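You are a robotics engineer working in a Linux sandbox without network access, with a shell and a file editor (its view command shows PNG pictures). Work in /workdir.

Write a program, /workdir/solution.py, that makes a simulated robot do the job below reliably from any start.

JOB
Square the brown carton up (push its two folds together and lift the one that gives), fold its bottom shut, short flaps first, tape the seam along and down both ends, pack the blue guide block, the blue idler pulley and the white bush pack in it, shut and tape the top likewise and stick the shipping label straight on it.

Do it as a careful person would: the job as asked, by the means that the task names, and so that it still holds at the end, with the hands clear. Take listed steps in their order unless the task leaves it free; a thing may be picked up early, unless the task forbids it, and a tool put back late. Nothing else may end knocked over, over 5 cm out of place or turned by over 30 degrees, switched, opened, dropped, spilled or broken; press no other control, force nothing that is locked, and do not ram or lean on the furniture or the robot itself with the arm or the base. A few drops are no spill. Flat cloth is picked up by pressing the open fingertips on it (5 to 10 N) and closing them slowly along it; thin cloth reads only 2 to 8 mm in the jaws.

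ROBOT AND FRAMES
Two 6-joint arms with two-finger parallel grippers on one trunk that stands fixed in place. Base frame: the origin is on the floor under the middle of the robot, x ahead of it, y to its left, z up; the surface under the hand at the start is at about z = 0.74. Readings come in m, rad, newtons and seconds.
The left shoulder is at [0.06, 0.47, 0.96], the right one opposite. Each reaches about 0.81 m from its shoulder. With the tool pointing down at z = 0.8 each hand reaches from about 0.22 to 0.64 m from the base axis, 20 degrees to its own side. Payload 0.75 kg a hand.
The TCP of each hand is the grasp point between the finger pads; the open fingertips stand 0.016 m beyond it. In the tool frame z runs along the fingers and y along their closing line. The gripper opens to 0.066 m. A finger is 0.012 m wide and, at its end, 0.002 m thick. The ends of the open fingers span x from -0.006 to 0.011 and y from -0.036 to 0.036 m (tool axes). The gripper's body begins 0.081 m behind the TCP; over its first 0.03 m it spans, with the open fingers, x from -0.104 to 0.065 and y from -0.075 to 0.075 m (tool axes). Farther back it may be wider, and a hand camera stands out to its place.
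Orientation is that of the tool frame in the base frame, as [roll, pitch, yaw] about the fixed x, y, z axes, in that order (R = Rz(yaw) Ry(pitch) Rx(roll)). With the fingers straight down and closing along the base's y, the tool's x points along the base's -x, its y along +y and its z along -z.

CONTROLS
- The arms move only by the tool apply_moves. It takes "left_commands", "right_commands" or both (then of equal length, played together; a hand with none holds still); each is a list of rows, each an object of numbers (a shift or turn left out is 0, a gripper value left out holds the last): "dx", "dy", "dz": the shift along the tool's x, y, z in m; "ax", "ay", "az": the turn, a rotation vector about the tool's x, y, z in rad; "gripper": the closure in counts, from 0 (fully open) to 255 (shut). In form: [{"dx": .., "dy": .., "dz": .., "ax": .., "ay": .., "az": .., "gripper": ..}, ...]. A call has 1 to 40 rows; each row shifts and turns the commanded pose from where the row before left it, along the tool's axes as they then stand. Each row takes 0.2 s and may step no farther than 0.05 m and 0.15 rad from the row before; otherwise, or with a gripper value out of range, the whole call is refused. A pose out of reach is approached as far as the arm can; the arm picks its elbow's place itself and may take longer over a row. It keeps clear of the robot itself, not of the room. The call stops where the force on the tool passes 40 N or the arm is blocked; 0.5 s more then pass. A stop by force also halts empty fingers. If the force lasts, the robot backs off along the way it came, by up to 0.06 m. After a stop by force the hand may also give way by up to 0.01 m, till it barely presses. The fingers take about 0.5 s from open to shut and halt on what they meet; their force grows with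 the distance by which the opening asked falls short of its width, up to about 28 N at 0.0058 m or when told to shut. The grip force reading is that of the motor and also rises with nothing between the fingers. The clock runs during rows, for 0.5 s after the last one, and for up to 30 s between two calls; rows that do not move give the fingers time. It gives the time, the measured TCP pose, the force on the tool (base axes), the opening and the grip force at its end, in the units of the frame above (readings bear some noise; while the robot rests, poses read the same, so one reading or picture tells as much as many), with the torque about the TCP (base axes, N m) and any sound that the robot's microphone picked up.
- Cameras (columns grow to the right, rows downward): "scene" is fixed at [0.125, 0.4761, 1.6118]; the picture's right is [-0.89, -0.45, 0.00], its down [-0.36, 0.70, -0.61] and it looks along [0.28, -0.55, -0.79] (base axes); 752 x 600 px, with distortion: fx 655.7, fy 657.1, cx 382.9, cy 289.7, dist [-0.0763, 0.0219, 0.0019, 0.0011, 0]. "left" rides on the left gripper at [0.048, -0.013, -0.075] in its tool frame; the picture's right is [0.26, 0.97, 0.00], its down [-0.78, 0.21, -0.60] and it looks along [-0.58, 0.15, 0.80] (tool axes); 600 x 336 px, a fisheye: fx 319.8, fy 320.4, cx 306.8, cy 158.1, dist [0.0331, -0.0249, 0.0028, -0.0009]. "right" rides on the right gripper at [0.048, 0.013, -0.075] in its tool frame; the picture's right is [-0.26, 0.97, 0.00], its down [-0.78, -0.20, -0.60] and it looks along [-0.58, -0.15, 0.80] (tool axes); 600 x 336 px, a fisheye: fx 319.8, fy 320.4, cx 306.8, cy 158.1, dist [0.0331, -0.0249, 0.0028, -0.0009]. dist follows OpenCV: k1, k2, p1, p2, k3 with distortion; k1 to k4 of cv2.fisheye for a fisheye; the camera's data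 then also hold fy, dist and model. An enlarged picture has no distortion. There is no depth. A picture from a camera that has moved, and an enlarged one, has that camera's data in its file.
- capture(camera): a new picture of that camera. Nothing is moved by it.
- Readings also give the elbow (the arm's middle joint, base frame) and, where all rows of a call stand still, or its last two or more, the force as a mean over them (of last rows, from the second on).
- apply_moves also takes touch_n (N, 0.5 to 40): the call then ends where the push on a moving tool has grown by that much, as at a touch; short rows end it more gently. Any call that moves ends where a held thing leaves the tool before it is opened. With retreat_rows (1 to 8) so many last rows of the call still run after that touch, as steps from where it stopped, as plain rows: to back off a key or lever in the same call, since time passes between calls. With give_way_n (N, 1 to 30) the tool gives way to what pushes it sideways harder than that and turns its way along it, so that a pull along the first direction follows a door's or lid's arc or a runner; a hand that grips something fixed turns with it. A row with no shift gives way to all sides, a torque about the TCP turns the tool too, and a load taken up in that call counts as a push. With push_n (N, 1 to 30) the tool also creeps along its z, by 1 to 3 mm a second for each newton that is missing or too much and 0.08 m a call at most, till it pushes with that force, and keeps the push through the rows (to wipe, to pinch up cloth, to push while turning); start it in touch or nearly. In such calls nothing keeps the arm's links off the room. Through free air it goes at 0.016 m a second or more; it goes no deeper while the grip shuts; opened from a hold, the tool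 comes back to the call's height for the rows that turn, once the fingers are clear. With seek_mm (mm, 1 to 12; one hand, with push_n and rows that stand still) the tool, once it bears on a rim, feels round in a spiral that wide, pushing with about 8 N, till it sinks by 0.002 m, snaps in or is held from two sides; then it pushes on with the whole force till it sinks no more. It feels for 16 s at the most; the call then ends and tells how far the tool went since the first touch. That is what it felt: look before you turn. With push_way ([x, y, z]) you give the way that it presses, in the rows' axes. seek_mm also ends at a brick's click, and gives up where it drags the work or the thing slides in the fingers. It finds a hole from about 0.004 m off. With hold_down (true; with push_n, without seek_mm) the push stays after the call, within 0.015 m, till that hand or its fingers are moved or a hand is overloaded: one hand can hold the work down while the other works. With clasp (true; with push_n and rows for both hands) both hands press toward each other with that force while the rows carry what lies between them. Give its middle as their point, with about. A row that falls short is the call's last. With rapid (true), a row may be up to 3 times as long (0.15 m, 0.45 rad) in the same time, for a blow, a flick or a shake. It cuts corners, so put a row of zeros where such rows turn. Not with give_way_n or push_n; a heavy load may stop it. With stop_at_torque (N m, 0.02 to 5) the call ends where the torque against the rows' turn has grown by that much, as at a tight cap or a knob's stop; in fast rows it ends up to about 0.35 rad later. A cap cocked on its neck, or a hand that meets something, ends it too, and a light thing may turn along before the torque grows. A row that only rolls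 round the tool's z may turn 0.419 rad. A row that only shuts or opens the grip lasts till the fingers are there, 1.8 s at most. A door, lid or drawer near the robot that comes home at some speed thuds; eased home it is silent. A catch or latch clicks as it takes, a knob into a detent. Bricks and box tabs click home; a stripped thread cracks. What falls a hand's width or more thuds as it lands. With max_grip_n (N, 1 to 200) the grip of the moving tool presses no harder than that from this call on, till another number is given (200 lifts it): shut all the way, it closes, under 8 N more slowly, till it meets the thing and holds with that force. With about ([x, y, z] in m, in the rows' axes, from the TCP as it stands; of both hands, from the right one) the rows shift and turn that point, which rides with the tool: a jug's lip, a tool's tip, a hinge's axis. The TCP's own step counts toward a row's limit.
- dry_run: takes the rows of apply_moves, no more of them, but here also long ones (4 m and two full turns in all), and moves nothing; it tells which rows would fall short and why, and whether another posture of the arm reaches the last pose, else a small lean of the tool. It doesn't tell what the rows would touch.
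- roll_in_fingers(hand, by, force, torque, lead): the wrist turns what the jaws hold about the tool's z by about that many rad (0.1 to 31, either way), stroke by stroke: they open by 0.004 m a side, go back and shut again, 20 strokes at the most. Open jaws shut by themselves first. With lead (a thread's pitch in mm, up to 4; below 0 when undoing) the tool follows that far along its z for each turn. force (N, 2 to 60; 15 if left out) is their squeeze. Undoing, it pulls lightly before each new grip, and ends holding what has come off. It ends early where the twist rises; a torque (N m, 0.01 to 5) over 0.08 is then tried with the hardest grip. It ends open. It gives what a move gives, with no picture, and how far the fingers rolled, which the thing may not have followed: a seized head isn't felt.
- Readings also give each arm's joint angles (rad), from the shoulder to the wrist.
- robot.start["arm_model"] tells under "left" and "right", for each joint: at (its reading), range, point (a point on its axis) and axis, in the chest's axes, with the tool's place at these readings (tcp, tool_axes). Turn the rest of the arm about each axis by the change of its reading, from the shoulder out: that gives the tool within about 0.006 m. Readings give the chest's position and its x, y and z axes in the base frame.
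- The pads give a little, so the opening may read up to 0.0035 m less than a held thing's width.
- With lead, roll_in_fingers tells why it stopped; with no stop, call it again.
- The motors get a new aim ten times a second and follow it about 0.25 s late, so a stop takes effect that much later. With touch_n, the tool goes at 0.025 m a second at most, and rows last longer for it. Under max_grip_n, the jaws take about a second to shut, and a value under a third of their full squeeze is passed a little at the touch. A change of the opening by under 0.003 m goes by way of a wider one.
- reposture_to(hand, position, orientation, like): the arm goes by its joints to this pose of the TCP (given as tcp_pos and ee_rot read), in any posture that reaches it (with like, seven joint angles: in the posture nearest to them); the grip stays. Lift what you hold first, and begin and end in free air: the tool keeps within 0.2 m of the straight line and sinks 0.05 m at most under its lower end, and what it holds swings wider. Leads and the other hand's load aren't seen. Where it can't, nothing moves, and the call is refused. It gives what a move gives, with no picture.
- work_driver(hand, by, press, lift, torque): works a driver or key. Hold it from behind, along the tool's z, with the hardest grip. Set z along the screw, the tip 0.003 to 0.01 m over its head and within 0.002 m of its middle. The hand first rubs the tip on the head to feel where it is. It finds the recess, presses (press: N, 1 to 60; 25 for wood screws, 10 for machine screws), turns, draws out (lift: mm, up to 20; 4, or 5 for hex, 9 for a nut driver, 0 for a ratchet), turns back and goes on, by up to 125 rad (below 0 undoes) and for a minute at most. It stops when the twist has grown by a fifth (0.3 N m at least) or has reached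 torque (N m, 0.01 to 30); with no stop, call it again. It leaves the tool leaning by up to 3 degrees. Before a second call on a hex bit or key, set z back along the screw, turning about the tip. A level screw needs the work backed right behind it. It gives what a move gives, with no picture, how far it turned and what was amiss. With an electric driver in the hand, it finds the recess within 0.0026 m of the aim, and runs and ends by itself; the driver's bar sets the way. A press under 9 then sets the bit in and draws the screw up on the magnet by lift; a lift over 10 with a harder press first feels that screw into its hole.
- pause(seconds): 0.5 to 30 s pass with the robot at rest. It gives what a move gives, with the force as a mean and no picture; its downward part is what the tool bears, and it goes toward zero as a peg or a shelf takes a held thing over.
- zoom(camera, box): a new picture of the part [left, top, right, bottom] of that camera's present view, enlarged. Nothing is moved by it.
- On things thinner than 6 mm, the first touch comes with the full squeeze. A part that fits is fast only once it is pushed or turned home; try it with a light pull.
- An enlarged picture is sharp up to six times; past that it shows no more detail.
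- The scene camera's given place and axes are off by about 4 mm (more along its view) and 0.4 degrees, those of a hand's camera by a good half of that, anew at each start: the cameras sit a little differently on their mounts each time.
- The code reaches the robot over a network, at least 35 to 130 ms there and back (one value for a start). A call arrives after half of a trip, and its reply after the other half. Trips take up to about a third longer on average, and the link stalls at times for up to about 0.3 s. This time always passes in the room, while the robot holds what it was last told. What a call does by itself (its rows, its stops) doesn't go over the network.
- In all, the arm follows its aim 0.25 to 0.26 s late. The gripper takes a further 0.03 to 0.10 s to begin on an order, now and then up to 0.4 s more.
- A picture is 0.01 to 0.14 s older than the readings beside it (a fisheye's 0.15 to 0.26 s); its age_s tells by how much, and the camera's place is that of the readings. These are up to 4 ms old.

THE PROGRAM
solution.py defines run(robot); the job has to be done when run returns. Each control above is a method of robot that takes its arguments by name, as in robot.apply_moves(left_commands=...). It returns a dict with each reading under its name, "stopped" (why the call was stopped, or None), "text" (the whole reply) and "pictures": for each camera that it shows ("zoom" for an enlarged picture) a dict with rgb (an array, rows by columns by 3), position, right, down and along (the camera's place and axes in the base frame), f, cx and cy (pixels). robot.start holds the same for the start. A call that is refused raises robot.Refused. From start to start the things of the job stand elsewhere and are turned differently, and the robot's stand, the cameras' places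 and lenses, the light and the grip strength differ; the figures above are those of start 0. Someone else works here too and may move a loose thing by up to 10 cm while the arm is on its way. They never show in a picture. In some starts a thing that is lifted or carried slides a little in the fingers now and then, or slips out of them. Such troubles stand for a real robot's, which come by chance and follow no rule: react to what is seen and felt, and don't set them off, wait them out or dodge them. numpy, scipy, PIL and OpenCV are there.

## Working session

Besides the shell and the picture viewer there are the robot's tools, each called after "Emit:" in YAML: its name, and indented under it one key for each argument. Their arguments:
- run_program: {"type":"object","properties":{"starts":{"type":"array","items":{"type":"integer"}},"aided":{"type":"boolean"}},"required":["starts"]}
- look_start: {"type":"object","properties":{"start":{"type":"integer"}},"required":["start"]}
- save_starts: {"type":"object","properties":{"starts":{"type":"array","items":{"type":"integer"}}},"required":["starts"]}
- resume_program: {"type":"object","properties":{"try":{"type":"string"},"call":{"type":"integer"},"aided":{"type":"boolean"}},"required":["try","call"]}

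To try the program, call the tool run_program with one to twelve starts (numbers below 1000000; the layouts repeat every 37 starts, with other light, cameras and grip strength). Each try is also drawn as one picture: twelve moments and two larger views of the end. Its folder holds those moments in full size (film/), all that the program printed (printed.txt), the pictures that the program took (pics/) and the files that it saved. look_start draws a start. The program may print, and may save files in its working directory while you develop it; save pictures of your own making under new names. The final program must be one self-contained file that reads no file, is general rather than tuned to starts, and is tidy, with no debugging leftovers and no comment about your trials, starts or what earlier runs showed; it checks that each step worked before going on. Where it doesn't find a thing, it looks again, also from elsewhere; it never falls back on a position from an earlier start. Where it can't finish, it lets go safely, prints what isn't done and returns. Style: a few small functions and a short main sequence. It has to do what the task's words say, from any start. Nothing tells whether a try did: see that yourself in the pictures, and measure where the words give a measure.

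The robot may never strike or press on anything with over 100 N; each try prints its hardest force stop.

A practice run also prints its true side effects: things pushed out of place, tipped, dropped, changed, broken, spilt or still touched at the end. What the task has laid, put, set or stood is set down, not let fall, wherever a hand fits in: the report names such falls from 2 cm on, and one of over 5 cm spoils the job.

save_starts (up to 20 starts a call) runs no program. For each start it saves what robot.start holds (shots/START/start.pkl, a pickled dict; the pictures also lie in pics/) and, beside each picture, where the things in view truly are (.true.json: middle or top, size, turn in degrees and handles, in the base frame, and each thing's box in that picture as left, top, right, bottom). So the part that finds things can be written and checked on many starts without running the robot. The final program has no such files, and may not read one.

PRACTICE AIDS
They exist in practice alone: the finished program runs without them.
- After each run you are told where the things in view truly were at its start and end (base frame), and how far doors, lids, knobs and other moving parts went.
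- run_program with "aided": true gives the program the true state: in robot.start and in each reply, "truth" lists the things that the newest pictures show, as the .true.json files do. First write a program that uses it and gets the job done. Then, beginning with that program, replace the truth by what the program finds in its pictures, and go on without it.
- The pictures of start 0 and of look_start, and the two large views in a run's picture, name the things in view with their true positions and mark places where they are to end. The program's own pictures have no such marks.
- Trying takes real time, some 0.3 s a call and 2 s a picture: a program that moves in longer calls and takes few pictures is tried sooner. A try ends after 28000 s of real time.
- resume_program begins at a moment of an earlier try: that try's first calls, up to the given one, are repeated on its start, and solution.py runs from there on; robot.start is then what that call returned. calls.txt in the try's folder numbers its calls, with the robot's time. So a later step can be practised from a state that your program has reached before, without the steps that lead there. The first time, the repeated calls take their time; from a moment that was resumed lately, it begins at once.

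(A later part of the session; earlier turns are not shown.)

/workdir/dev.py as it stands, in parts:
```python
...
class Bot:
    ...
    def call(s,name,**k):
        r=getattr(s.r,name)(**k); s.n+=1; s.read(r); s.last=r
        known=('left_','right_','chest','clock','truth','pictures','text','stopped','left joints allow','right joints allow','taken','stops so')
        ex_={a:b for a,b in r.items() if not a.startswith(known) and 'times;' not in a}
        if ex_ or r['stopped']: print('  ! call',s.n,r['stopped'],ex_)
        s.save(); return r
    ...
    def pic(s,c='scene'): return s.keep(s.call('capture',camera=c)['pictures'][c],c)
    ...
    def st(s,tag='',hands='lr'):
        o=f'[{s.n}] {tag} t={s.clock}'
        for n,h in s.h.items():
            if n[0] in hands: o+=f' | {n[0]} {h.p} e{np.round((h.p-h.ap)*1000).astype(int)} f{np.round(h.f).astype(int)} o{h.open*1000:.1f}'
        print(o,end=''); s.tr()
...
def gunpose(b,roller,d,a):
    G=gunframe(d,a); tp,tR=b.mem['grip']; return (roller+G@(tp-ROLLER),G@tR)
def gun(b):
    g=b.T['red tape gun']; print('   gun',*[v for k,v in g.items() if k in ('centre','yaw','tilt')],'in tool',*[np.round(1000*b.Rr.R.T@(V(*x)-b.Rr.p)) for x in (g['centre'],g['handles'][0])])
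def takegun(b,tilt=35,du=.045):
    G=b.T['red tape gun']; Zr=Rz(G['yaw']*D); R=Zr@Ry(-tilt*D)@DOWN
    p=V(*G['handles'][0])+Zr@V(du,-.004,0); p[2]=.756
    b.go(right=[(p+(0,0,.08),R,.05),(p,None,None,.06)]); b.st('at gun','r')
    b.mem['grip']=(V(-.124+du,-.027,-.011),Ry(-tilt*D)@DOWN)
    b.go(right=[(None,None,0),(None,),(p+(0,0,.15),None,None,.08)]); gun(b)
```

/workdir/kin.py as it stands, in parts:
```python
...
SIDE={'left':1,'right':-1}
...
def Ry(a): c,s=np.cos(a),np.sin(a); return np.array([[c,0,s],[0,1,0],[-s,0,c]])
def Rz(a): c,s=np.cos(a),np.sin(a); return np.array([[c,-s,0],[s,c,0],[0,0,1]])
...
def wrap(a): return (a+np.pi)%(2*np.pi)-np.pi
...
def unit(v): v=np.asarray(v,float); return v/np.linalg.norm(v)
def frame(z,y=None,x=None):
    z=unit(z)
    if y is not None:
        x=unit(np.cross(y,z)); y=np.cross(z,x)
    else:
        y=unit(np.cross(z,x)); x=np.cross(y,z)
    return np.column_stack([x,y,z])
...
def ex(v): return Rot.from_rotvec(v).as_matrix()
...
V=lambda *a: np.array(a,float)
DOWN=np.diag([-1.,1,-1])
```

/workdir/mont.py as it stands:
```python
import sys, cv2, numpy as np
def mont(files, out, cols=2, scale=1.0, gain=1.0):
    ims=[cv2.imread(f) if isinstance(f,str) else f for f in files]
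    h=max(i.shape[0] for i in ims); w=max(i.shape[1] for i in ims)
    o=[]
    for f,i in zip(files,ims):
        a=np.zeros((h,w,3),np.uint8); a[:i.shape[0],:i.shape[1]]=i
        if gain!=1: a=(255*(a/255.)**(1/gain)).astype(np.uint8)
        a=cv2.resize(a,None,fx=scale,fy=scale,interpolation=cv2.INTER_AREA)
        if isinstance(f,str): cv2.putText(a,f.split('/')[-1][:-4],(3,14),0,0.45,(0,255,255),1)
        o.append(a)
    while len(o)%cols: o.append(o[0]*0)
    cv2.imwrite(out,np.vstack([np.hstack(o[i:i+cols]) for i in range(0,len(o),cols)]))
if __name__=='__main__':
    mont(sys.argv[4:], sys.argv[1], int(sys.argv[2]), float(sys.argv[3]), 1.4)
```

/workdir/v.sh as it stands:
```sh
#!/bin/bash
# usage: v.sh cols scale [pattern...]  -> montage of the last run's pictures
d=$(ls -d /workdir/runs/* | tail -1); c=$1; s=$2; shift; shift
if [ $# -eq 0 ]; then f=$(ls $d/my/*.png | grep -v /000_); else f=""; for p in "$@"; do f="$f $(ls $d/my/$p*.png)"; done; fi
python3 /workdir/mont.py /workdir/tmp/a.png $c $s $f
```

View /workdir/tmp/a.png

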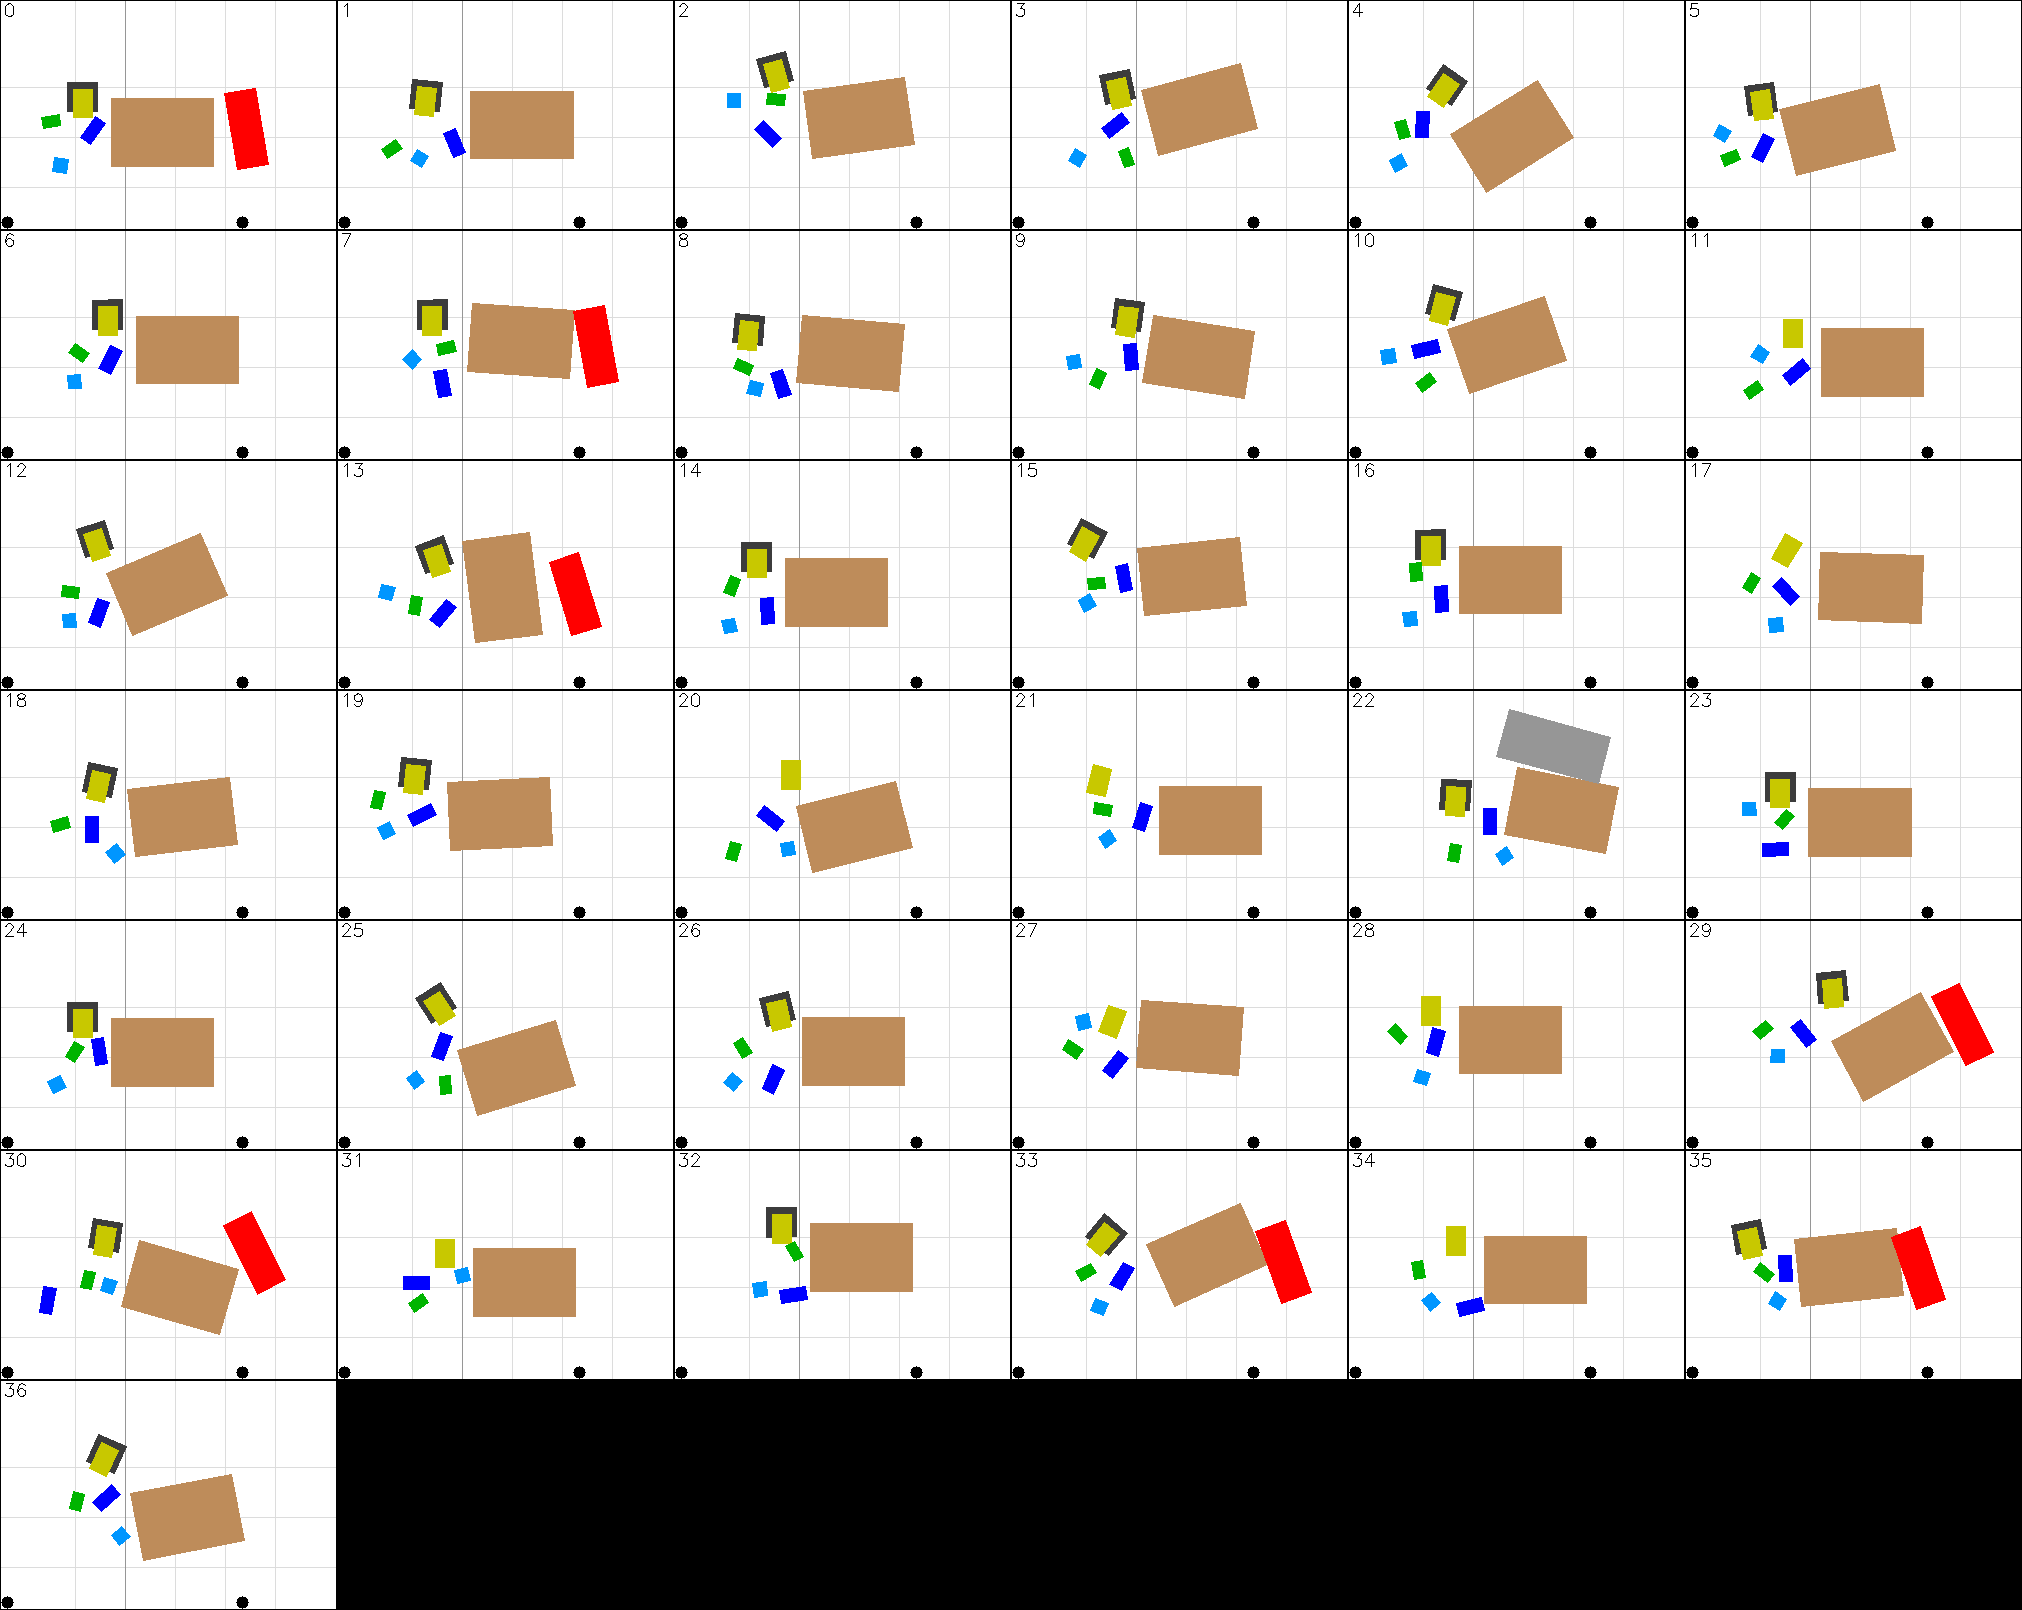

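```bash
cd /workdir; cat >> dev.py <<'E'
def cpose(b):
    """true middle of the walls and axes (eL left->right wall, eW front->back wall, eH bottom->top)"""
    T=b.T if hasattr(b,'T') else b; fresh=b.fresh if hasattr(b,'T') else T
    c=V(*T['brown carton']['centre']); d=V(*T['inside']['top'])-c; eL=None
    for n,s in (('front bottom flap',-1),('back bottom flap',1),('front top flap',1),('back top flap',-1)):
        if n in fresh: eL=s*unit(T[n]['axis']); break
    if eL is None: eL=Rz(T['brown carton']['yaw']*D)@X
    eW=ex(-eL*np.arctan2(.045,.086))@unit(d-eL*(d@eL)); eH=np.cross(eW,eL)
    return c+.085*eW,eL,eW,eH
E
cat > solution.py <<'E'
import sys; sys.path.insert(0,'/workdir')
from dev import *
def run(robot):
    b=Bot(robot,('018_start14',68))
    c,eL,eW,eH=cpose(b); print(c,eL,eW,eH)
    def both(c,half,roll,pitch,g=None,v=None,yaw=0):
        o={}
        for n,s in SIDE.items():
            R=Rz(yaw*D)@Ry(roll*D)@frame(V(0,-s,0),x=-Z)@Ry(pitch*D)
            o[n]=(c+Rz(yaw*D)@V(0,s*half,0)-R@V(0,0,.016),R,g,v)
        return o
    def go(*ks,**k): b.go(left=[x['left'] for x in ks],right=[x['right'] for x in ks],**k); b.st()
    go(both(c+(0,0,.17),.17,0,30,.04))
    go(both(c+(0,0,.005),.145,0,30))
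    go(both(c+(0,0,.005),.105,0,30),v=.04)
    go(both(c+(0,0,.1),.105,0,0),v=.06); b.pic()
    c2=V(.39,-.14,.925)
    go(both(c2,.105,90,0),v=.06,w=.5); print(*cpose(b))
    go(both(c2-(0,0,.05),.105,90,0),v=.04); b.pic()
    go(both(c2-(0,0,.05),.16,90,0),v=.04); print(*cpose(b))
    go(both(c2+(0,0,.15),.2,0,45)); b.pic()
E
```

```text
(no output)
```

Emit:
resume_program:
  try: "018_start14"
  call: 68
  aided: true

```text
start 14: the program ran to its end; ended at 121 s after 11 calls; force stops 0; side effects: none; picture: runs/022_start14/film.png
truly, at the start (base frame, m): brown carton middle [0.42, -0.065, 0.742], turned -90.0 degrees; blue guide block middle [0.345, 0.125, 0.754], turned -87.0 degrees; brown carton inside top [0.375, -0.065, 0.828], turned -90.0 degrees; blue idler pulley middle [0.286, 0.278, 0.753], turned -169.0 degrees; white bush pack middle [0.446, 0.267, 0.755], turned -21.0 degrees; shipping label middle [0.535, 0.17, 0.815], turned -90.0 degrees; brown carton left bottom flap middle [0.33, -0.03, 0.749], turned to 0.0 degrees (shut 90.0, open 0.0); brown carton front bottom flap middle [0.326, -0.065, 0.742], turned to 0.0 degrees (shut 90.0, open 0.0); brown carton left wall middle [0.42, -0.03, 0.749], turned to 2.0 degrees (shut 90.0, open 0.0); brown carton back bottom flap middle [0.326, -0.235, 0.752], turned to 0.0 degrees (shut 90.0, open 0.0); label feeder middle [0.561, 0.17, 0.777], turned -90.0 degrees; brown carton back wall middle [0.42, -0.235, 0.752], turned to 178.0 degrees (shut 90.0, open 0.0); brown carton left top flap middle [0.51, -0.03, 0.749], turned to 0.0 degrees (shut 90.0, open 0.0); brown carton front top flap middle [0.514, -0.065, 0.742], turned to 0.0 degrees (shut 90.0, open 0.0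); brown carton back top flap middle [0.514, -0.235, 0.752], turned to 0.0 degrees (shut 90.0, open 0.0)
truly, at the end (base frame, m): brown carton middle [0.305, -0.134, 0.876], turned -96.0 degrees; blue guide block middle [0.345, 0.125, 0.754], turned -87.0 degrees; brown carton inside top [0.391, -0.143, 0.921], turned -96.0 degrees; blue idler pulley middle [0.286, 0.278, 0.753], turned -169.0 degrees; white bush pack middle [0.446, 0.267, 0.755], turned -21.0 degrees; shipping label middle [0.535, 0.17, 0.815], turned -90.0 degrees; brown carton left bottom flap middle [0.404, -0.012, 0.966], turned to 0.0 degrees (shut 90.0, open 0.0); brown carton right bottom flap middle [0.379, -0.255, 0.966], turned to -0.0 degrees (shut 90.0, open 0.0); brown carton left wall middle [0.404, -0.012, 0.876], turned to 96.2 degrees (shut 90.0, open 0.0); brown carton right wall middle [0.38, -0.255, 0.876], turned to 96.2 degrees (shut 90.0, open 0.0); brown carton back bottom flap middle [0.478, -0.133, 0.97], turned to 0.0 degrees (shut 90.0, open 0.0); brown carton front bottom flap middle [0.305, -0.134, 0.97], turned to 0.1 degrees (shut 90.0, open 0.0); brown carton back wall middle [0.478, -0.133, 0.876], turned to 83.8 degrees (shut 90.0, open 0.0); brown carton left top flap middle [0.404, -0.012, 0.787], turned to 0.0 degrees (shut 90.0, open 0.0); brown carton right top flap middle [0.379, -0.255, 0.787], turned to -0.0 degrees (shut 90.0, open 0.0); label feeder middle [0.561, 0.17, 0.777], turned -90.0 degrees
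truly, parts that move: brown carton left bottom flap turns from 90 (shut) to 0 (open) degrees: 0 at the start, 0 to 0 on the way, 0 at the end; brown carton front bottom flap turns from 90 (shut) to 0 (open) degrees: 0 at the start, 0 to 0.1 on the way, 0.1 at the end; brown carton left wall turns from 90 (shut) to 0 (open) degrees: 2 at the start, 2 to 135 on the way, 96.2 at the end; brown carton back bottom flap turns from 90 (shut) to 0 (open) degrees: 0 at the start, 0 to 0.1 on the way, 0 at the end; brown carton back wall turns from 90 (shut) to 0 (open) degrees: 178 at the start, 45 to 178 on the way, 83.8 at the end; brown carton left top flap turns from 90 (shut) to 0 (open) degrees: 0 at the start, 0 to 0 on the way, 0 at the end; brown carton front top flap turns from 90 (shut) to 0 (open) degrees: 0 at the start, 0 to 0.4 on the way, 0.4 at the end; brown carton back top flap turns from 90 (shut) to 0 (open) degrees: 0 at the start, 0 to 0.1 on the way, 0.1 at the end
[ 0.407 -0.19   0.827] [-0.01 -1.   -0.  ] [ 0.009 -0.     1.   ] [ 1.    -0.01  -0.009]
[69]  t=103.6 | l [ 0.407 -0.002  1.006] e[0 4 1] f[-3  3  0] o40.0 | r [ 0.403 -0.373  1.006] e[-4  0  1] f[-3  1  0] o40.0 || C[0.406, -0.19, 0.742] y-91 t0 bb=0 lw=91 rw=91
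[70]  t=105.2 | l [ 0.408 -0.027  0.838] e[ 1  4 -2] f[-2  2  1] o40.0 | r [ 0.405 -0.346  0.847] e[-2  3  7] f[0 0 1] o40.0 || C[0.406, -0.19, 0.742] y-91 t0 bb=0 fb=0 lw=91 rw=91
[71]  t=106.8 | l [ 0.429 -0.05   0.839] e[23 21 -1] f[-8 19  7] o40.3 | r [ 0.417 -0.327  0.845] e[ 10 -18   5] f[  0 -14   6] o39.7 || C[0.421, -0.192, 0.742] y-93 t0 bb=0 fb=0 lw=94 rw=94
[72]  t=109.0 | l [ 0.435 -0.051  0.914] e[ 28  18 -13] f[2 8 0] o40.0 | r [ 0.414 -0.328  0.931] e[  7 -17   5] f[ -1 -10   2] o40.0 || C[0.426, -0.185, 0.83] y-95 t3 bb=0 fb=0 lw=85 rw=85
[74]  t=113.0 | l [ 0.415 -0.003  0.912] e[ 25  16 -13] f[ 5  6 -3] o40.0 | r [ 0.397 -0.276  0.922] e[  7 -15  -3] f[  2 -10  -4] o40.3 || C[0.316, -0.134, 0.923] y-99 t89 bb=0 fb=0 lw=98 rw=98
[ 0.4   -0.147  0.924] [-0.15  -0.989 -0.   ] [ 0.989 -0.15   0.008] [ 0.008 -0.001 -1.   ]
[75]  t=115.0 | l [ 0.413 -0.     0.874] e[23 19 -1] f[-1 12  2] o40.0 | r [ 0.395 -0.273  0.878] e[  5 -12   3] f[ -3 -10   0] o40.3 || C[0.314, -0.133, 0.882] y-99 t89 bb=0 fb=0 lw=98 rw=98
[77]  t=117.2 | l [0.392 0.035 0.865] e[  2  -1 -10] f[ 2 -3 -4] o40.0 | r [ 0.389 -0.313  0.88 ] e[-1  3  5] f[-2  0  1] o40.0 || C[0.305, -0.134, 0.876] y-96 t90 bt=0 fb=0 ft=0 lw=96 rw=96
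[ 0.39  -0.143  0.876] [-0.1   -0.995 -0.   ] [ 0.995 -0.1   -0.002] [-0.002  0.    -1.   ]
[78]  t=120.4 | l [0.393 0.071 1.074] e[  3   0 -13] f[ 1  0 -2] o40.0 | r [ 0.387 -0.354  1.084] e[-3 -2 -3] f[ 1  0 -1] o40.0 || C[0.305, -0.134, 0.876] y-96 t90 fb=0 lw=96 rw=96
```

```bash
cd /workdir; ./v.sh 3 .8
```

```text
(no output)
```

View /workdir/tmp/a.png

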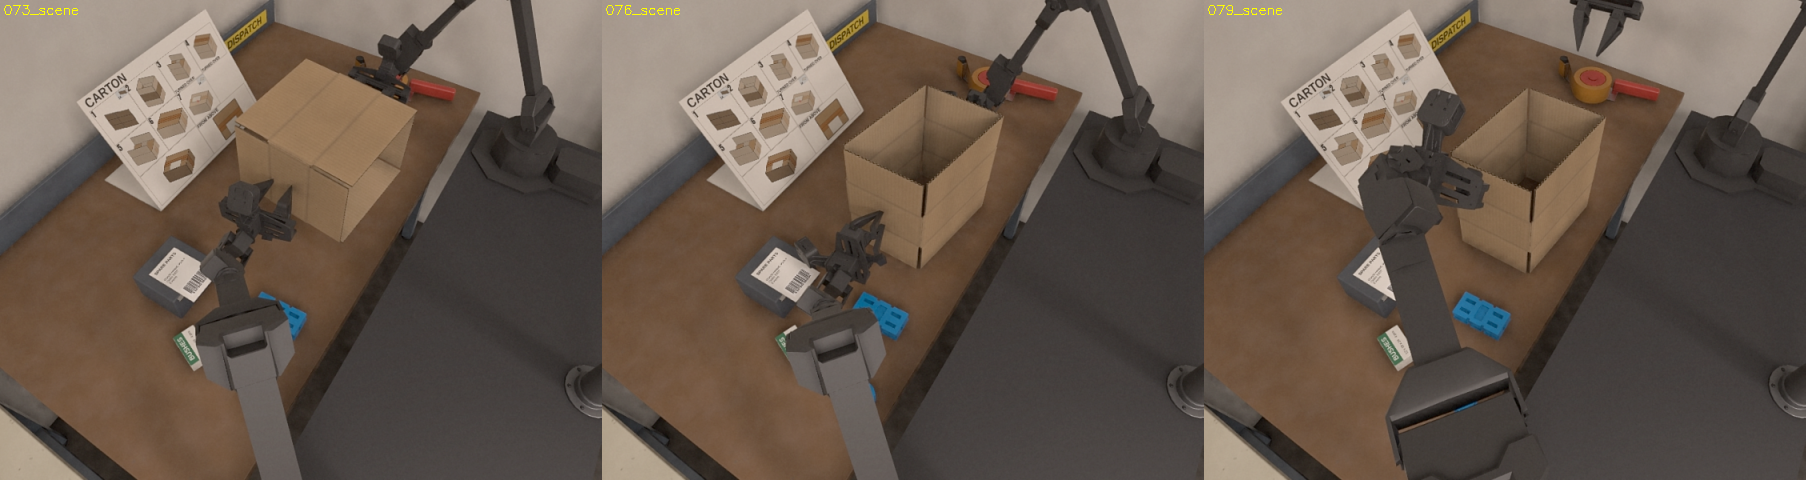

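```bash
cd /workdir
cat > solution.py <<'E'
import sys; sys.path.insert(0,'/workdir')
from dev import *
def run(robot):
    b=Bot(robot,('022_start14',79))
    c,eL,eW,eH=cpose(b)
    H={'left':V(*b.T['left bottom flap']['pivot']),'right':V(*b.T['right bottom flap']['pivot'])}
    def both(a,r=.06,up=0,pitch=60):
        o={}
        for n,s in SIDE.items():
            R=frame(s*eL,x=-Z)@Ry(pitch*D)
            o[n]=(H[n]+r*(Z*np.cos(a*D)+s*eL*np.sin(a*D))+Z*up-R@V(0,0,.016),R,0)
        return o
    def go(*ks,**k): b.go(left=[x['left'] for x in ks],right=[x['right'] for x in ks],**k); b.st()
    go(both(-25,up=.06),both(-25))
    a0=0
    for a in (45,90,120,150):
        go(*[both(t) for t in range(a0,a+1,15)],v=.06)
        go(*[both(t) for t in range(a,a-70,-15)],v=.08); a0=a-60
    b.pic()
    go(both(90,up=.12)); b.call('pause',seconds=10); b.st(); b.pic()
E
```

```text
(no output)
```

Emit:
resume_program:
  try: "022_start14"
  call: 79
  aided: true

```text
start 14: the program ran to its end; ended at 153 s after 13 calls; force stops 0; side effects: none; picture: runs/023_start14/film.png
truly, at the start (base frame, m): brown carton middle [0.42, -0.065, 0.742], turned -90.0 degrees; blue guide block middle [0.345, 0.125, 0.754], turned -87.0 degrees; brown carton inside top [0.375, -0.065, 0.828], turned -90.0 degrees; blue idler pulley middle [0.286, 0.278, 0.753], turned -169.0 degrees; white bush pack middle [0.446, 0.267, 0.755], turned -21.0 degrees; shipping label middle [0.535, 0.17, 0.815], turned -90.0 degrees; brown carton left bottom flap middle [0.33, -0.03, 0.749], turned to 0.0 degrees (shut 90.0, open 0.0); brown carton front bottom flap middle [0.326, -0.065, 0.742], turned to 0.0 degrees (shut 90.0, open 0.0); brown carton left wall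 middle [0.42, -0.03, 0.749], turned to 2.0 degrees (shut 90.0, open 0.0); brown carton back bottom flap middle [0.326, -0.235, 0.752], turned to 0.0 degrees (shut 90.0, open 0.0); label feeder middle [0.561, 0.17, 0.777], turned -90.0 degrees; brown carton back wall middle [0.42, -0.235, 0.752], turned to 178.0 degrees (shut 90.0, open 0.0); brown carton left top flap middle [0.51, -0.03, 0.749], turned to 0.0 degrees (shut 90.0, open 0.0); brown carton front top flap middle [0.514, -0.065, 0.742], turned to 0.0 degrees (shut 90.0, open 0.0); brown carton back top flap middle [0.514, -0.235, 0.752], turned to 0.0 degrees (shut 90.0, open 0.0)
truly, at the end (base frame, m): brown carton middle [0.309, -0.117, 0.876], turned -98.0 degrees; blue guide block middle [0.345, 0.125, 0.754], turned -87.0 degrees; brown carton inside top [0.395, -0.129, 0.921], turned -98.0 degrees; blue idler pulley middle [0.286, 0.278, 0.753], turned -169.0 degrees; white bush pack middle [0.446, 0.267, 0.755], turned -21.0 degrees; shipping label middle [0.535, 0.17, 0.815], turned -90.0 degrees; brown carton left bottom flap middle [0.405, -0.052, 0.937], turned to 71.1 degrees (shut 90.0, open 0.0); brown carton right bottom flap middle [0.385, -0.212, 0.935], turned to 74.4 degrees (shut 90.0, open 0.0); brown carton front bottom flap middle [0.308, -0.117, 0.97], turned to -1.4 degrees (shut 90.0, open 0.0); brown carton back bottom flap middle [0.481, -0.148, 0.97], turned to -1.3 degrees (shut 90.0, open 0.0); brown carton left wall middle [0.412, -0.012, 0.876], turned to 87.7 degrees (shut 90.0, open 0.0); brown carton right wall middle [0.377, -0.253, 0.876], turned to 87.7 degrees (shut 90.0, open 0.0); brown carton back wall middle [0.48, -0.148, 0.876], turned to 92.3 degrees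 (shut 90.0, open 0.0); brown carton left top flap middle [0.412, -0.012, 0.787], turned to 0.0 degrees (shut 90.0, open 0.0); brown carton front top flap middle [0.311, -0.117, 0.783], turned to 2.0 degrees (shut 90.0, open 0.0); brown carton back top flap middle [0.48, -0.148, 0.783], turned to 0.0 degrees (shut 90.0, open 0.0)
truly, parts that move: brown carton left bottom flap turns from 90 (shut) to 0 (open) degrees: 0 at the start, 0 to 131.6 on the way, 71.1 at the end; brown carton front bottom flap turns from 90 (shut) to 0 (open) degrees: 0 at the start, -2.9 to 0.1 on the way, -1.4 at the end; brown carton left wall turns from 90 (shut) to 0 (open) degrees: 2 at the start, 2 to 98.9 on the way, 87.7 at the end; brown carton back bottom flap turns from 90 (shut) to 0 (open) degrees: 0 at the start, -1.6 to 0.1 on the way, -1.3 at the end; brown carton back wall turns from 90 (shut) to 0 (open) degrees: 178 at the start, 81.1 to 178 on the way, 92.3 at the end; brown carton left top flap turns from 90 (shut) to 0 (open) degrees: 0 at the start, 0 to 0 on the way, 0 at the end; brown carton front top flap turns from 90 (shut) to 0 (open) degrees: 0 at the start, 0 to 6.4 on the way, 2 at the end; brown carton back top flap turns from 90 (shut) to 0 (open) degrees: 0 at the start, 0 to 0.1 on the way, 0 at the end
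[80]  t=122.1 | l [0.41  0.023 0.999] e[2 2 8] f[0 1 1] o0.0 | r [ 0.375 -0.292  0.995] e[ 0 -4  4] f[0 0 2] o0.0 || C[0.305, -0.134, 0.876] y-96 t90 fb=0 ft=0 lw=96 rw=96
[81]  t=124.5 | l [ 0.417 -0.032  0.978] e[16 15 -1] f[-3  9  0] o0.0 | r [ 0.385 -0.232  0.983] e[  2 -11   4] f[-4 -6  3] o0.0 || C[0.314, -0.102, 0.876] y-98 t90 fb=0 ft=0 lb=43 lw=86 rb=22 rw=86
[82]  t=126.2 | l [0.411 0.011 0.982] e[  5   0 -13] f[ 5 -5  1] o0.0 | r [ 0.379 -0.279  0.997] e[ 3 -1  2] f[ 4  2 -1] o0.0 || C[0.309, -0.101, 0.876] y-97 t90 fb=-1 ft=1 lb=19 lw=82 rb=7 rw=82
[83]  t=129.8 | l [ 0.413 -0.057  0.947] e[15  7 10] f[ 2 -1  6] o0.0 | r [ 0.389 -0.202  0.95 ] e[ 4  1 13] f[ 0 -2 10] o0.0 || C[0.319, -0.106, 0.876] y-100 t90 bb=-1 fb=-1 ft=0 lb=79 lw=87 rb=84 rw=87
[84]  t=131.4 | l [ 0.406 -0.036  0.973] e[  4  -3 -16] f[ 6 -6  1] o0.0 | r [ 0.38  -0.235  0.987] e[-2 -1 -2] f[ 1  0 -1] o0.0 || C[0.311, -0.108, 0.876] y-99 t90 bb=-1 fb=-1 ft=2 lb=47 lw=87 rb=42 rw=87
[85]  t=134.7 | l [ 0.4   -0.059  0.914] e[ 1 -3  7] f[ 2 -3  4] o0.0 | r [ 0.383 -0.206  0.918] e[ 0  5 11] f[1 2 5] o0.0 || C[0.312, -0.115, 0.876] y-99 t90 bb=-1 fb=-1 ft=1 lb=113 lw=87 rb=122 rw=87
[86]  t=136.3 | l [ 0.398 -0.055  0.949] e[ -1   1 -18] f[ 0 -1 -1] o0.0 | r [ 0.381 -0.211  0.961] e[-3  1 -6] f[ 1  0 -2] o0.0 || C[0.311, -0.115, 0.876] y-98 t90 bb=-1 fb=-1 ft=1 lb=76 lw=87 rb=69 rw=87
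[87]  t=139.5 | l [ 0.391 -0.051  0.895] e[-11 -18  10] f[  5 -14   9] o0.0 | r [ 0.378 -0.212  0.905] e[-3 21 21] f[ 1 10 18] o0.0 || C[0.305, -0.114, 0.876] y-98 t90 bb=-1 fb=-2 ft=6 lb=131 lw=87 rb=136 rw=87
[88]  t=141.1 | l [ 0.401 -0.06   0.937] e[3 4 1] f[-4  6  0] o0.0 | r [ 0.382 -0.204  0.932] e[-3 -1 -5] f[ 0  1 -1] o0.0 || C[0.309, -0.116, 0.876] y-98 t90 bb=-1 fb=-1 ft=2 lb=89 lw=87 rb=107 rw=87
  ! ik left [ 0.399 -0.064  1.017] [ 0.894  0.879  0.     0.406  0.36   1.473 -0.742] 0.603 0.27
  ! call 90 None {'left hand out of reach, approached as far as the arm can': 'row 3 (row 3: the arm is stretched; short by 0.036 m and 0.0 rad)'}
[90]  t=142.5 | l [ 0.401 -0.061  1.012] e[  3   2 -45] f[-1  1  0] o0.0 | r [ 0.383 -0.204  1.051] e[-2 -1 -5] f[ 0  0 -1] o0.0 || C[0.309, -0.117, 0.876] y-98 t90 bb=-1 fb=-1 ft=2 lb=71 lw=87 rb=74 rw=87
[91]  t=153.2 | l [ 0.402 -0.062  1.014] e[  4   1 -43] f[0 0 0] o0.0 | r [ 0.383 -0.204  1.055] e[-2 -1 -2] f[ 1  0 -1] o0.0 || C[0.309, -0.117, 0.876] y-98 t90 bb=-1 fb=-1 ft=2 lb=71 lw=87 rb=74 rw=87
```

```bash
cd /workdir; ./v.sh 3 .8
```

```text
(no output)
```

View /workdir/tmp/a.png

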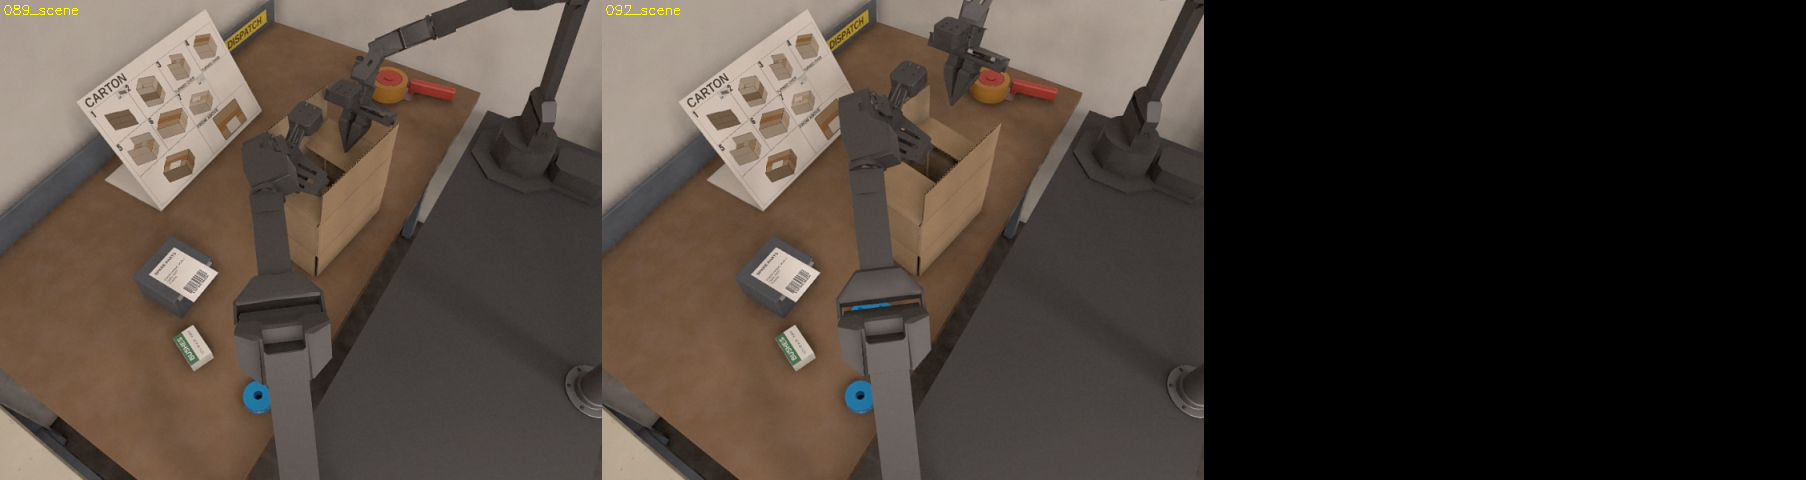

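```bash
cd /workdir
cat > solution.py <<'E'
import sys; sys.path.insert(0,'/workdir')
from dev import *
def run(robot):
    b=Bot(robot,('023_start14',92))
    c,eL,eW,eH=cpose(b)
    p=V(*b.T['back bottom flap']['pivot'])+(0,0,.055); R=frame(-Z,y=-eW)
    b.go(left=[((.35,.2,1.08),)],right=[(b.Rr.ap+(0,0,.03),),(p+(0,0,.08),R,.04),(p,None,None,.08),(None,None,0),(None,)]); b.st('','r')
    ang=wrap(np.pi-np.arctan2(eL[1],eL[0])); c2=V(.40,-.08,c[2])
    b.go(right=[(c+(c2-c)*t+Rz(ang*t)@(p-c),Rz(ang*t)@R) for t in np.linspace(.1,1,10)],v=.1); b.st('','r')
    b.go(right=[(None,None,.04),(None,),(b.Rr.ap+(0,0,.08),)]); b.pic()
    c,eL,eW,eH=cpose(b); print(c,eL,eW)
    H={'left':V(*b.T['front bottom flap']['pivot'])+eL*.03,'right':V(*b.T['back bottom flap']['pivot'])-eL*.0}
    def both(a,r=.055,up=0,pitch=45):
        o={}
        for n,s in SIDE.items():
            R=frame(s*eW,x=-Z)@Ry(pitch*D)
            o[n]=(H[n]+r*(Z*np.cos(a*D)+s*eW*np.sin(a*D))+Z*up-R@V(0,0,.016),R,0)
        return o
    def go(*ks,**k): b.go(left=[x['left'] for x in ks],right=[x['right'] for x in ks],**k); b.st()
    go(both(-35,up=.08),both(-25))
    go(*[both(t) for t in range(0,91,15)],v=.06); b.pic()
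    RL=frame(V(1,-1,0),x=-Z)@Ry(55*D); s=c+eL*.09; s[2]=.927
    b.go(left=[(b.L.ap+(0,.01,.05),),(s+(0,.045,.08)-RL@V(0,0,.016),RL,.066),(s+(0,.02,.035)-RL@V(0,0,.016),),(s-(0,0,.01)-RL@V(0,0,.016),)],v=.06); b.st()
    b.go(right=[(b.Rr.ap+(0,-.05,.08),),((.35,-.55,1.),DOWN,.05)]); b.st(); b.pic()
    takegun(b)
    c,eL,eW,eH=cpose(b); print(c,eL,eW)
    b.go(right=[(b.Rr.ap+(0,0,.2),),gunpose(b,c-eL*.17+(0,0,.1),eL,85)],w=.5); b.st('','r'); gun(b); b.pic()
E
```

```text
(no output)
```

Emit:
resume_program:
  try: "023_start14"
  call: 92
  aided: true

```text
start 14: the program ran to its end; ended at 176 s after 14 calls; force stops 0; side effects: none; picture: runs/024_start14/film.png
truly, at the start (base frame, m): brown carton middle [0.42, -0.065, 0.742], turned -90.0 degrees; blue guide block middle [0.345, 0.125, 0.754], turned -87.0 degrees; brown carton inside top [0.375, -0.065, 0.828], turned -90.0 degrees; blue idler pulley middle [0.286, 0.278, 0.753], turned -169.0 degrees; white bush pack middle [0.446, 0.267, 0.755], turned -21.0 degrees; shipping label middle [0.535, 0.17, 0.815], turned -90.0 degrees; brown carton left bottom flap middle [0.33, -0.03, 0.749], turned to 0.0 degrees (shut 90.0, open 0.0); brown carton front bottom flap middle [0.326, -0.065, 0.742], turned to 0.0 degrees (shut 90.0, open 0.0); brown carton left wall middle [0.42, -0.03, 0.749], turned to 2.0 degrees (shut 90.0, open 0.0); brown carton back bottom flap middle [0.326, -0.235, 0.752], turned to 0.0 degrees (shut 90.0, open 0.0); label feeder middle [0.561, 0.17, 0.777], turned -90.0 degrees; brown carton back wall middle [0.42, -0.235, 0.752], turned to 178.0 degrees (shut 90.0, open 0.0); brown carton left top flap middle [0.51, -0.03, 0.749], turned to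 0.0 degrees (shut 90.0, open 0.0); brown carton front top flap middle [0.514, -0.065, 0.742], turned to 0.0 degrees (shut 90.0, open 0.0); brown carton back top flap middle [0.514, -0.235, 0.752], turned to 0.0 degrees (shut 90.0, open 0.0)
truly, at the end (base frame, m): brown carton middle [0.289, -0.187, 0.876], turned -86.0 degrees; blue guide block middle [0.345, 0.125, 0.754], turned -87.0 degrees; brown carton inside top [0.375, -0.181, 0.921], turned -86.0 degrees; blue idler pulley middle [0.286, 0.278, 0.753], turned -169.0 degrees; white bush pack middle [0.446, 0.267, 0.755], turned -21.0 degrees; shipping label middle [0.535, 0.17, 0.815], turned -90.0 degrees; brown carton front bottom flap middle [0.289, -0.187, 0.97], turned to -0.0 degrees (shut 90.0, open 0.0); brown carton left bottom flap middle [0.368, -0.103, 0.937], turned to 70.8 degrees (shut 90.0, open 0.0); brown carton back bottom flap middle [0.461, -0.181, 0.97], turned to 1.0 degrees (shut 90.0, open 0.0); brown carton right bottom flap middle [0.383, -0.264, 0.935], turned to 74.1 degrees (shut 90.0, open 0.0); brown carton left wall middle [0.367, -0.062, 0.876], turned to 87.9 degrees (shut 90.0, open 0.0); brown carton back wall middle [0.462, -0.181, 0.876], turned to 92.1 degrees (shut 90.0, open 0.0); brown carton right wall middle [0.384, -0.305, 0.876], turned to 87.9 degrees (shut 90.0, open 0.0); brown carton front top flap middle [0.29, -0.187, 0.783], turned to 1.6 degrees (shut 90.0, open 0.0); brown carton left top flap middle [0.366, -0.062, 0.787], turned to 0.0 degrees (shut 90.0, open 0.0); brown carton back top flap middle [0.462, -0.181, 0.783], turned to 0.0 degrees (shut 90.0, open 0.0)
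truly, parts that move: brown carton left bottom flap turns from 90 (shut) to 0 (open) degrees: 0 at the start, 0 to 131.6 on the way, 70.8 at the end; brown carton front bottom flap turns from 90 (shut) to 0 (open) degrees: 0 at the start, -2.9 to 0.1 on the way, -0 at the end; brown carton left wall turns from 90 (shut) to 0 (open) degrees: 2 at the start, 2 to 96.2 on the way, 87.9 at the end; brown carton back bottom flap turns from 90 (shut) to 0 (open) degrees: 0 at the start, -1.6 to 1 on the way, 1 at the end; brown carton back wall turns from 90 (shut) to 0 (open) degrees: 178 at the start, 83.8 to 178 on the way, 92.1 at the end; brown carton left top flap turns from 90 (shut) to 0 (open) degrees: 0 at the start, 0 to 0 on the way, 0 at the end; brown carton front top flap turns from 90 (shut) to 0 (open) degrees: 0 at the start, 0 to 6.4 on the way, 1.6 at the end; brown carton back top flap turns from 90 (shut) to 0 (open) degrees: 0 at the start, 0 to 0.1 on the way, 0 at the end
 out of reach, approached as far as the arm can': 'row 1 (row 1: the arm is stretched; short by 0.01 m and 0.0 rad)', 'right hand out of reach, approached as far as the arm can': 'row 1 (row 1: the arm is stretched; short by 0.008 m and 0.0 rad)'}
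[98]  t=165.5 | l [ 0.298 -0.143  1.028] e[-50  10  90] f[ 0 -1  7] o0.0 | r [ 0.446 -0.166  1.143] e[  9 -24 205] f[-2 -1 -1] o0.0 || C[0.295, -0.188, 0.877] y-87 t90 bb=-1 bt=0 fb=0 ft=1 lb=70 lw=88 rb=74 rw=88
  ! ik left [ 0.348 -0.151  0.948] [ 1.328  1.165  0.     0.201 -0.717  1.457  1.153] 0.633 0.33
  ! call 100 None {'left hand out of reach, approached as far as the arm can': 'row 2 (row 2: the arm is stretched; short by 0.012 m and 0.0 rad)'}
[100]  t=166.6 | l [ 0.298 -0.141  1.028] e[-76  71  98] f[ 0 -6  4] o0.0 | r [ 0.446 -0.166  1.143] e[  9 -24 205] f[-2 -1  1] o0.0 || C[0.295, -0.187, 0.877] y-87 t90 bb=-1 bt=0 fb=0 ft=1 lb=70 lw=88 rb=74 rw=88
  ! ik right [ 0.437 -0.159  0.965] [ 0.513  1.131  0.     0.201  0.665  2.366 -2.136] 0.611 1.69
  ! call 101 None {'right hand out of reach, approached as far as the arm can': 'row 1 (row 1: the arm is stretched; short by 0.031 m and 0.0 rad)'}
[101]  t=167.6 | l [ 0.298 -0.141  1.028] e[-76  71  98] f[ 1 -4  4] o0.0 | r [ 0.446 -0.165  1.145] e[ 96 385 145] f[0 1 1] o0.0 || C[0.295, -0.187, 0.878] y-87 t90 bb=-1 bt=0 fb=0 ft=1 lb=70 lw=88 rb=74 rw=88
  ! ik right [ 0.357 -0.573  0.973] [-0.364 -0.161  0.     2.051  0.051  1.161 -0.413] 0.364 1.81
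  ! call 103 None {'the right forearm leant on something, up to 7 N': ''}
[103] at gun t=171.2 | r [ 0.532 -0.064  0.902] e[141 625 146] f[1 0 2] o0.0 || C[0.29, -0.187, 0.876] y-86 t90 bb=0 ft=1 lb=70 lw=88 rb=74 rw=88
  ! ik right [ 0.391 -0.688  0.756] [-0.833  0.512  0.     2.198  1.425  0.518 -2.336] 0.327 1.28
  ! call 104 None {'the right forearm leant on something, up to 9 N': ''}
   gun [0.435, -0.658, 0.769] 11.0 0 in tool [ 503.    3. -323.] [ 548.   85. -344.]
[ 0.374 -0.181  0.876] [ 0.07  -0.998 -0.   ] [ 0.998  0.07  -0.001]
  ! ik right [ 0.391 -0.688  0.946] [-0.833  0.015  0.     2.077  0.717  0.842 -1.459] 0.358 1.18
  ! call 105 None {'right hand out of reach, approached as far as the arm can': 'row 3 (row 3: the arm is stretched; short by 0.04 m and 0.0 rad)'}
[105]  t=175.8 | r [ 0.581 -0.154  1.092] e[ 231 -155  -72] f[-4  0  0] o0.0 || C[0.289, -0.187, 0.876] y-86 t90 bb=1 ft=1 lb=70 lw=87 rb=74 rw=87
   gun [0.435, -0.658, 0.769] 11.0 0 in tool [ 561.    5. -254.] [ 605.   87. -276.]
```

```bash
cd /workdir; ./v.sh 4 .65
```

```text
(no output)
```

View /workdir/tmp/a.png

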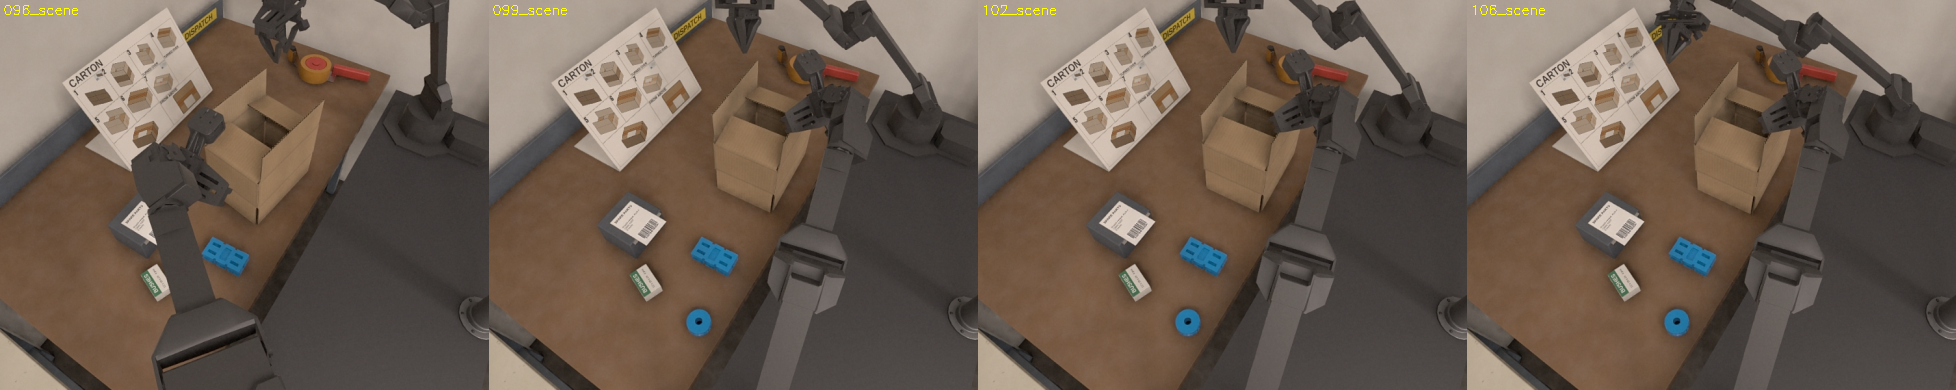

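```bash
cd /workdir; head -12 runs/024_start14/printed.txt | cut -c1-260
```

```text
  ! ik right [ 0.48  -0.148  1.062] [ 0.654  0.853  0.     0.201  0.     2.087 -0.776] 0.609 0.66
  ! call 93 None {'right hand out of reach, approached as far as the arm can': 'row 5 (row 5: the arm is stretched; short by 0.004 m and 0.017 rad)'}
[93]  t=155.5 | r [ 0.476 -0.151  1.069] e[-4 -3 87] f[-3 -2 -1] o40.0 || C[0.309, -0.117, 0.876] y-98 t90 bb=-1 fb=-1 lb=71 lw=87 rb=74 rw=87
[94]  t=160.1 | r [ 0.392 -0.17   1.058] e[-1 -2 76] f[4 4 1] o40.0 || C[0.309, -0.117, 0.876] y-98 t90 bb=-1 fb=-1 lb=71 lw=87 rb=74 rw=87
[ 0.393 -0.129  0.876] [-0.14 -0.99 -0.  ] [ 0.99  -0.14  -0.004]
  ! ik left [ 0.27  -0.112  1.065] [ 1.433  0.948  0.     0.201 -0.695  1.627  0.986] 0.607 0.66
  ! ik right [ 0.47  -0.16   1.063] [ 0.437  0.816  0.     0.398  0.654  2.057 -0.987] 0.603 0.24
  ! call 97 None {'left hand out of reach, approached as far as the arm can': 'row 10 (row 10: the arm is stretched; short by 0.019 m and 0.087 rad)', 'right hand out of reach, approached as far as the arm can': 'row 10 (row 10: joint 5 at its end (1 is at the
[97]  t=164.4 | l [ 0.298 -0.142  1.019] e[27  0 31] f[ 0 -2  0] o0.0 | r [ 0.446 -0.167  1.143] e[-69 -14 155] f[-2 -1 -1] o0.0 || C[0.295, -0.188, 0.876] y-86 t90 bb=-1 fb=0 ft=1 lb=70 lw=88 rb=74 rw=88
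  ! ik left [ 0.282 -0.143  0.991] [ 1.432  1.091  0.     0.201 -0.744  1.58   1.179] 0.624 0.35
  ! ik right [ 0.503 -0.151  0.991] [ 0.474  1.116  0.     0.201  0.652  2.402 -2.167] 0.677 1.74
  ! call 98 None {'left hand out of reach, approached as far as the arm can': 'row 1 (row 1: the arm is stretched; short by 0.01 m and 0.0 rad)', 'right hand out of reach, approached as far as the arm can': 'row 1 (row 1: the arm is stretched; short by 0.008 m
```

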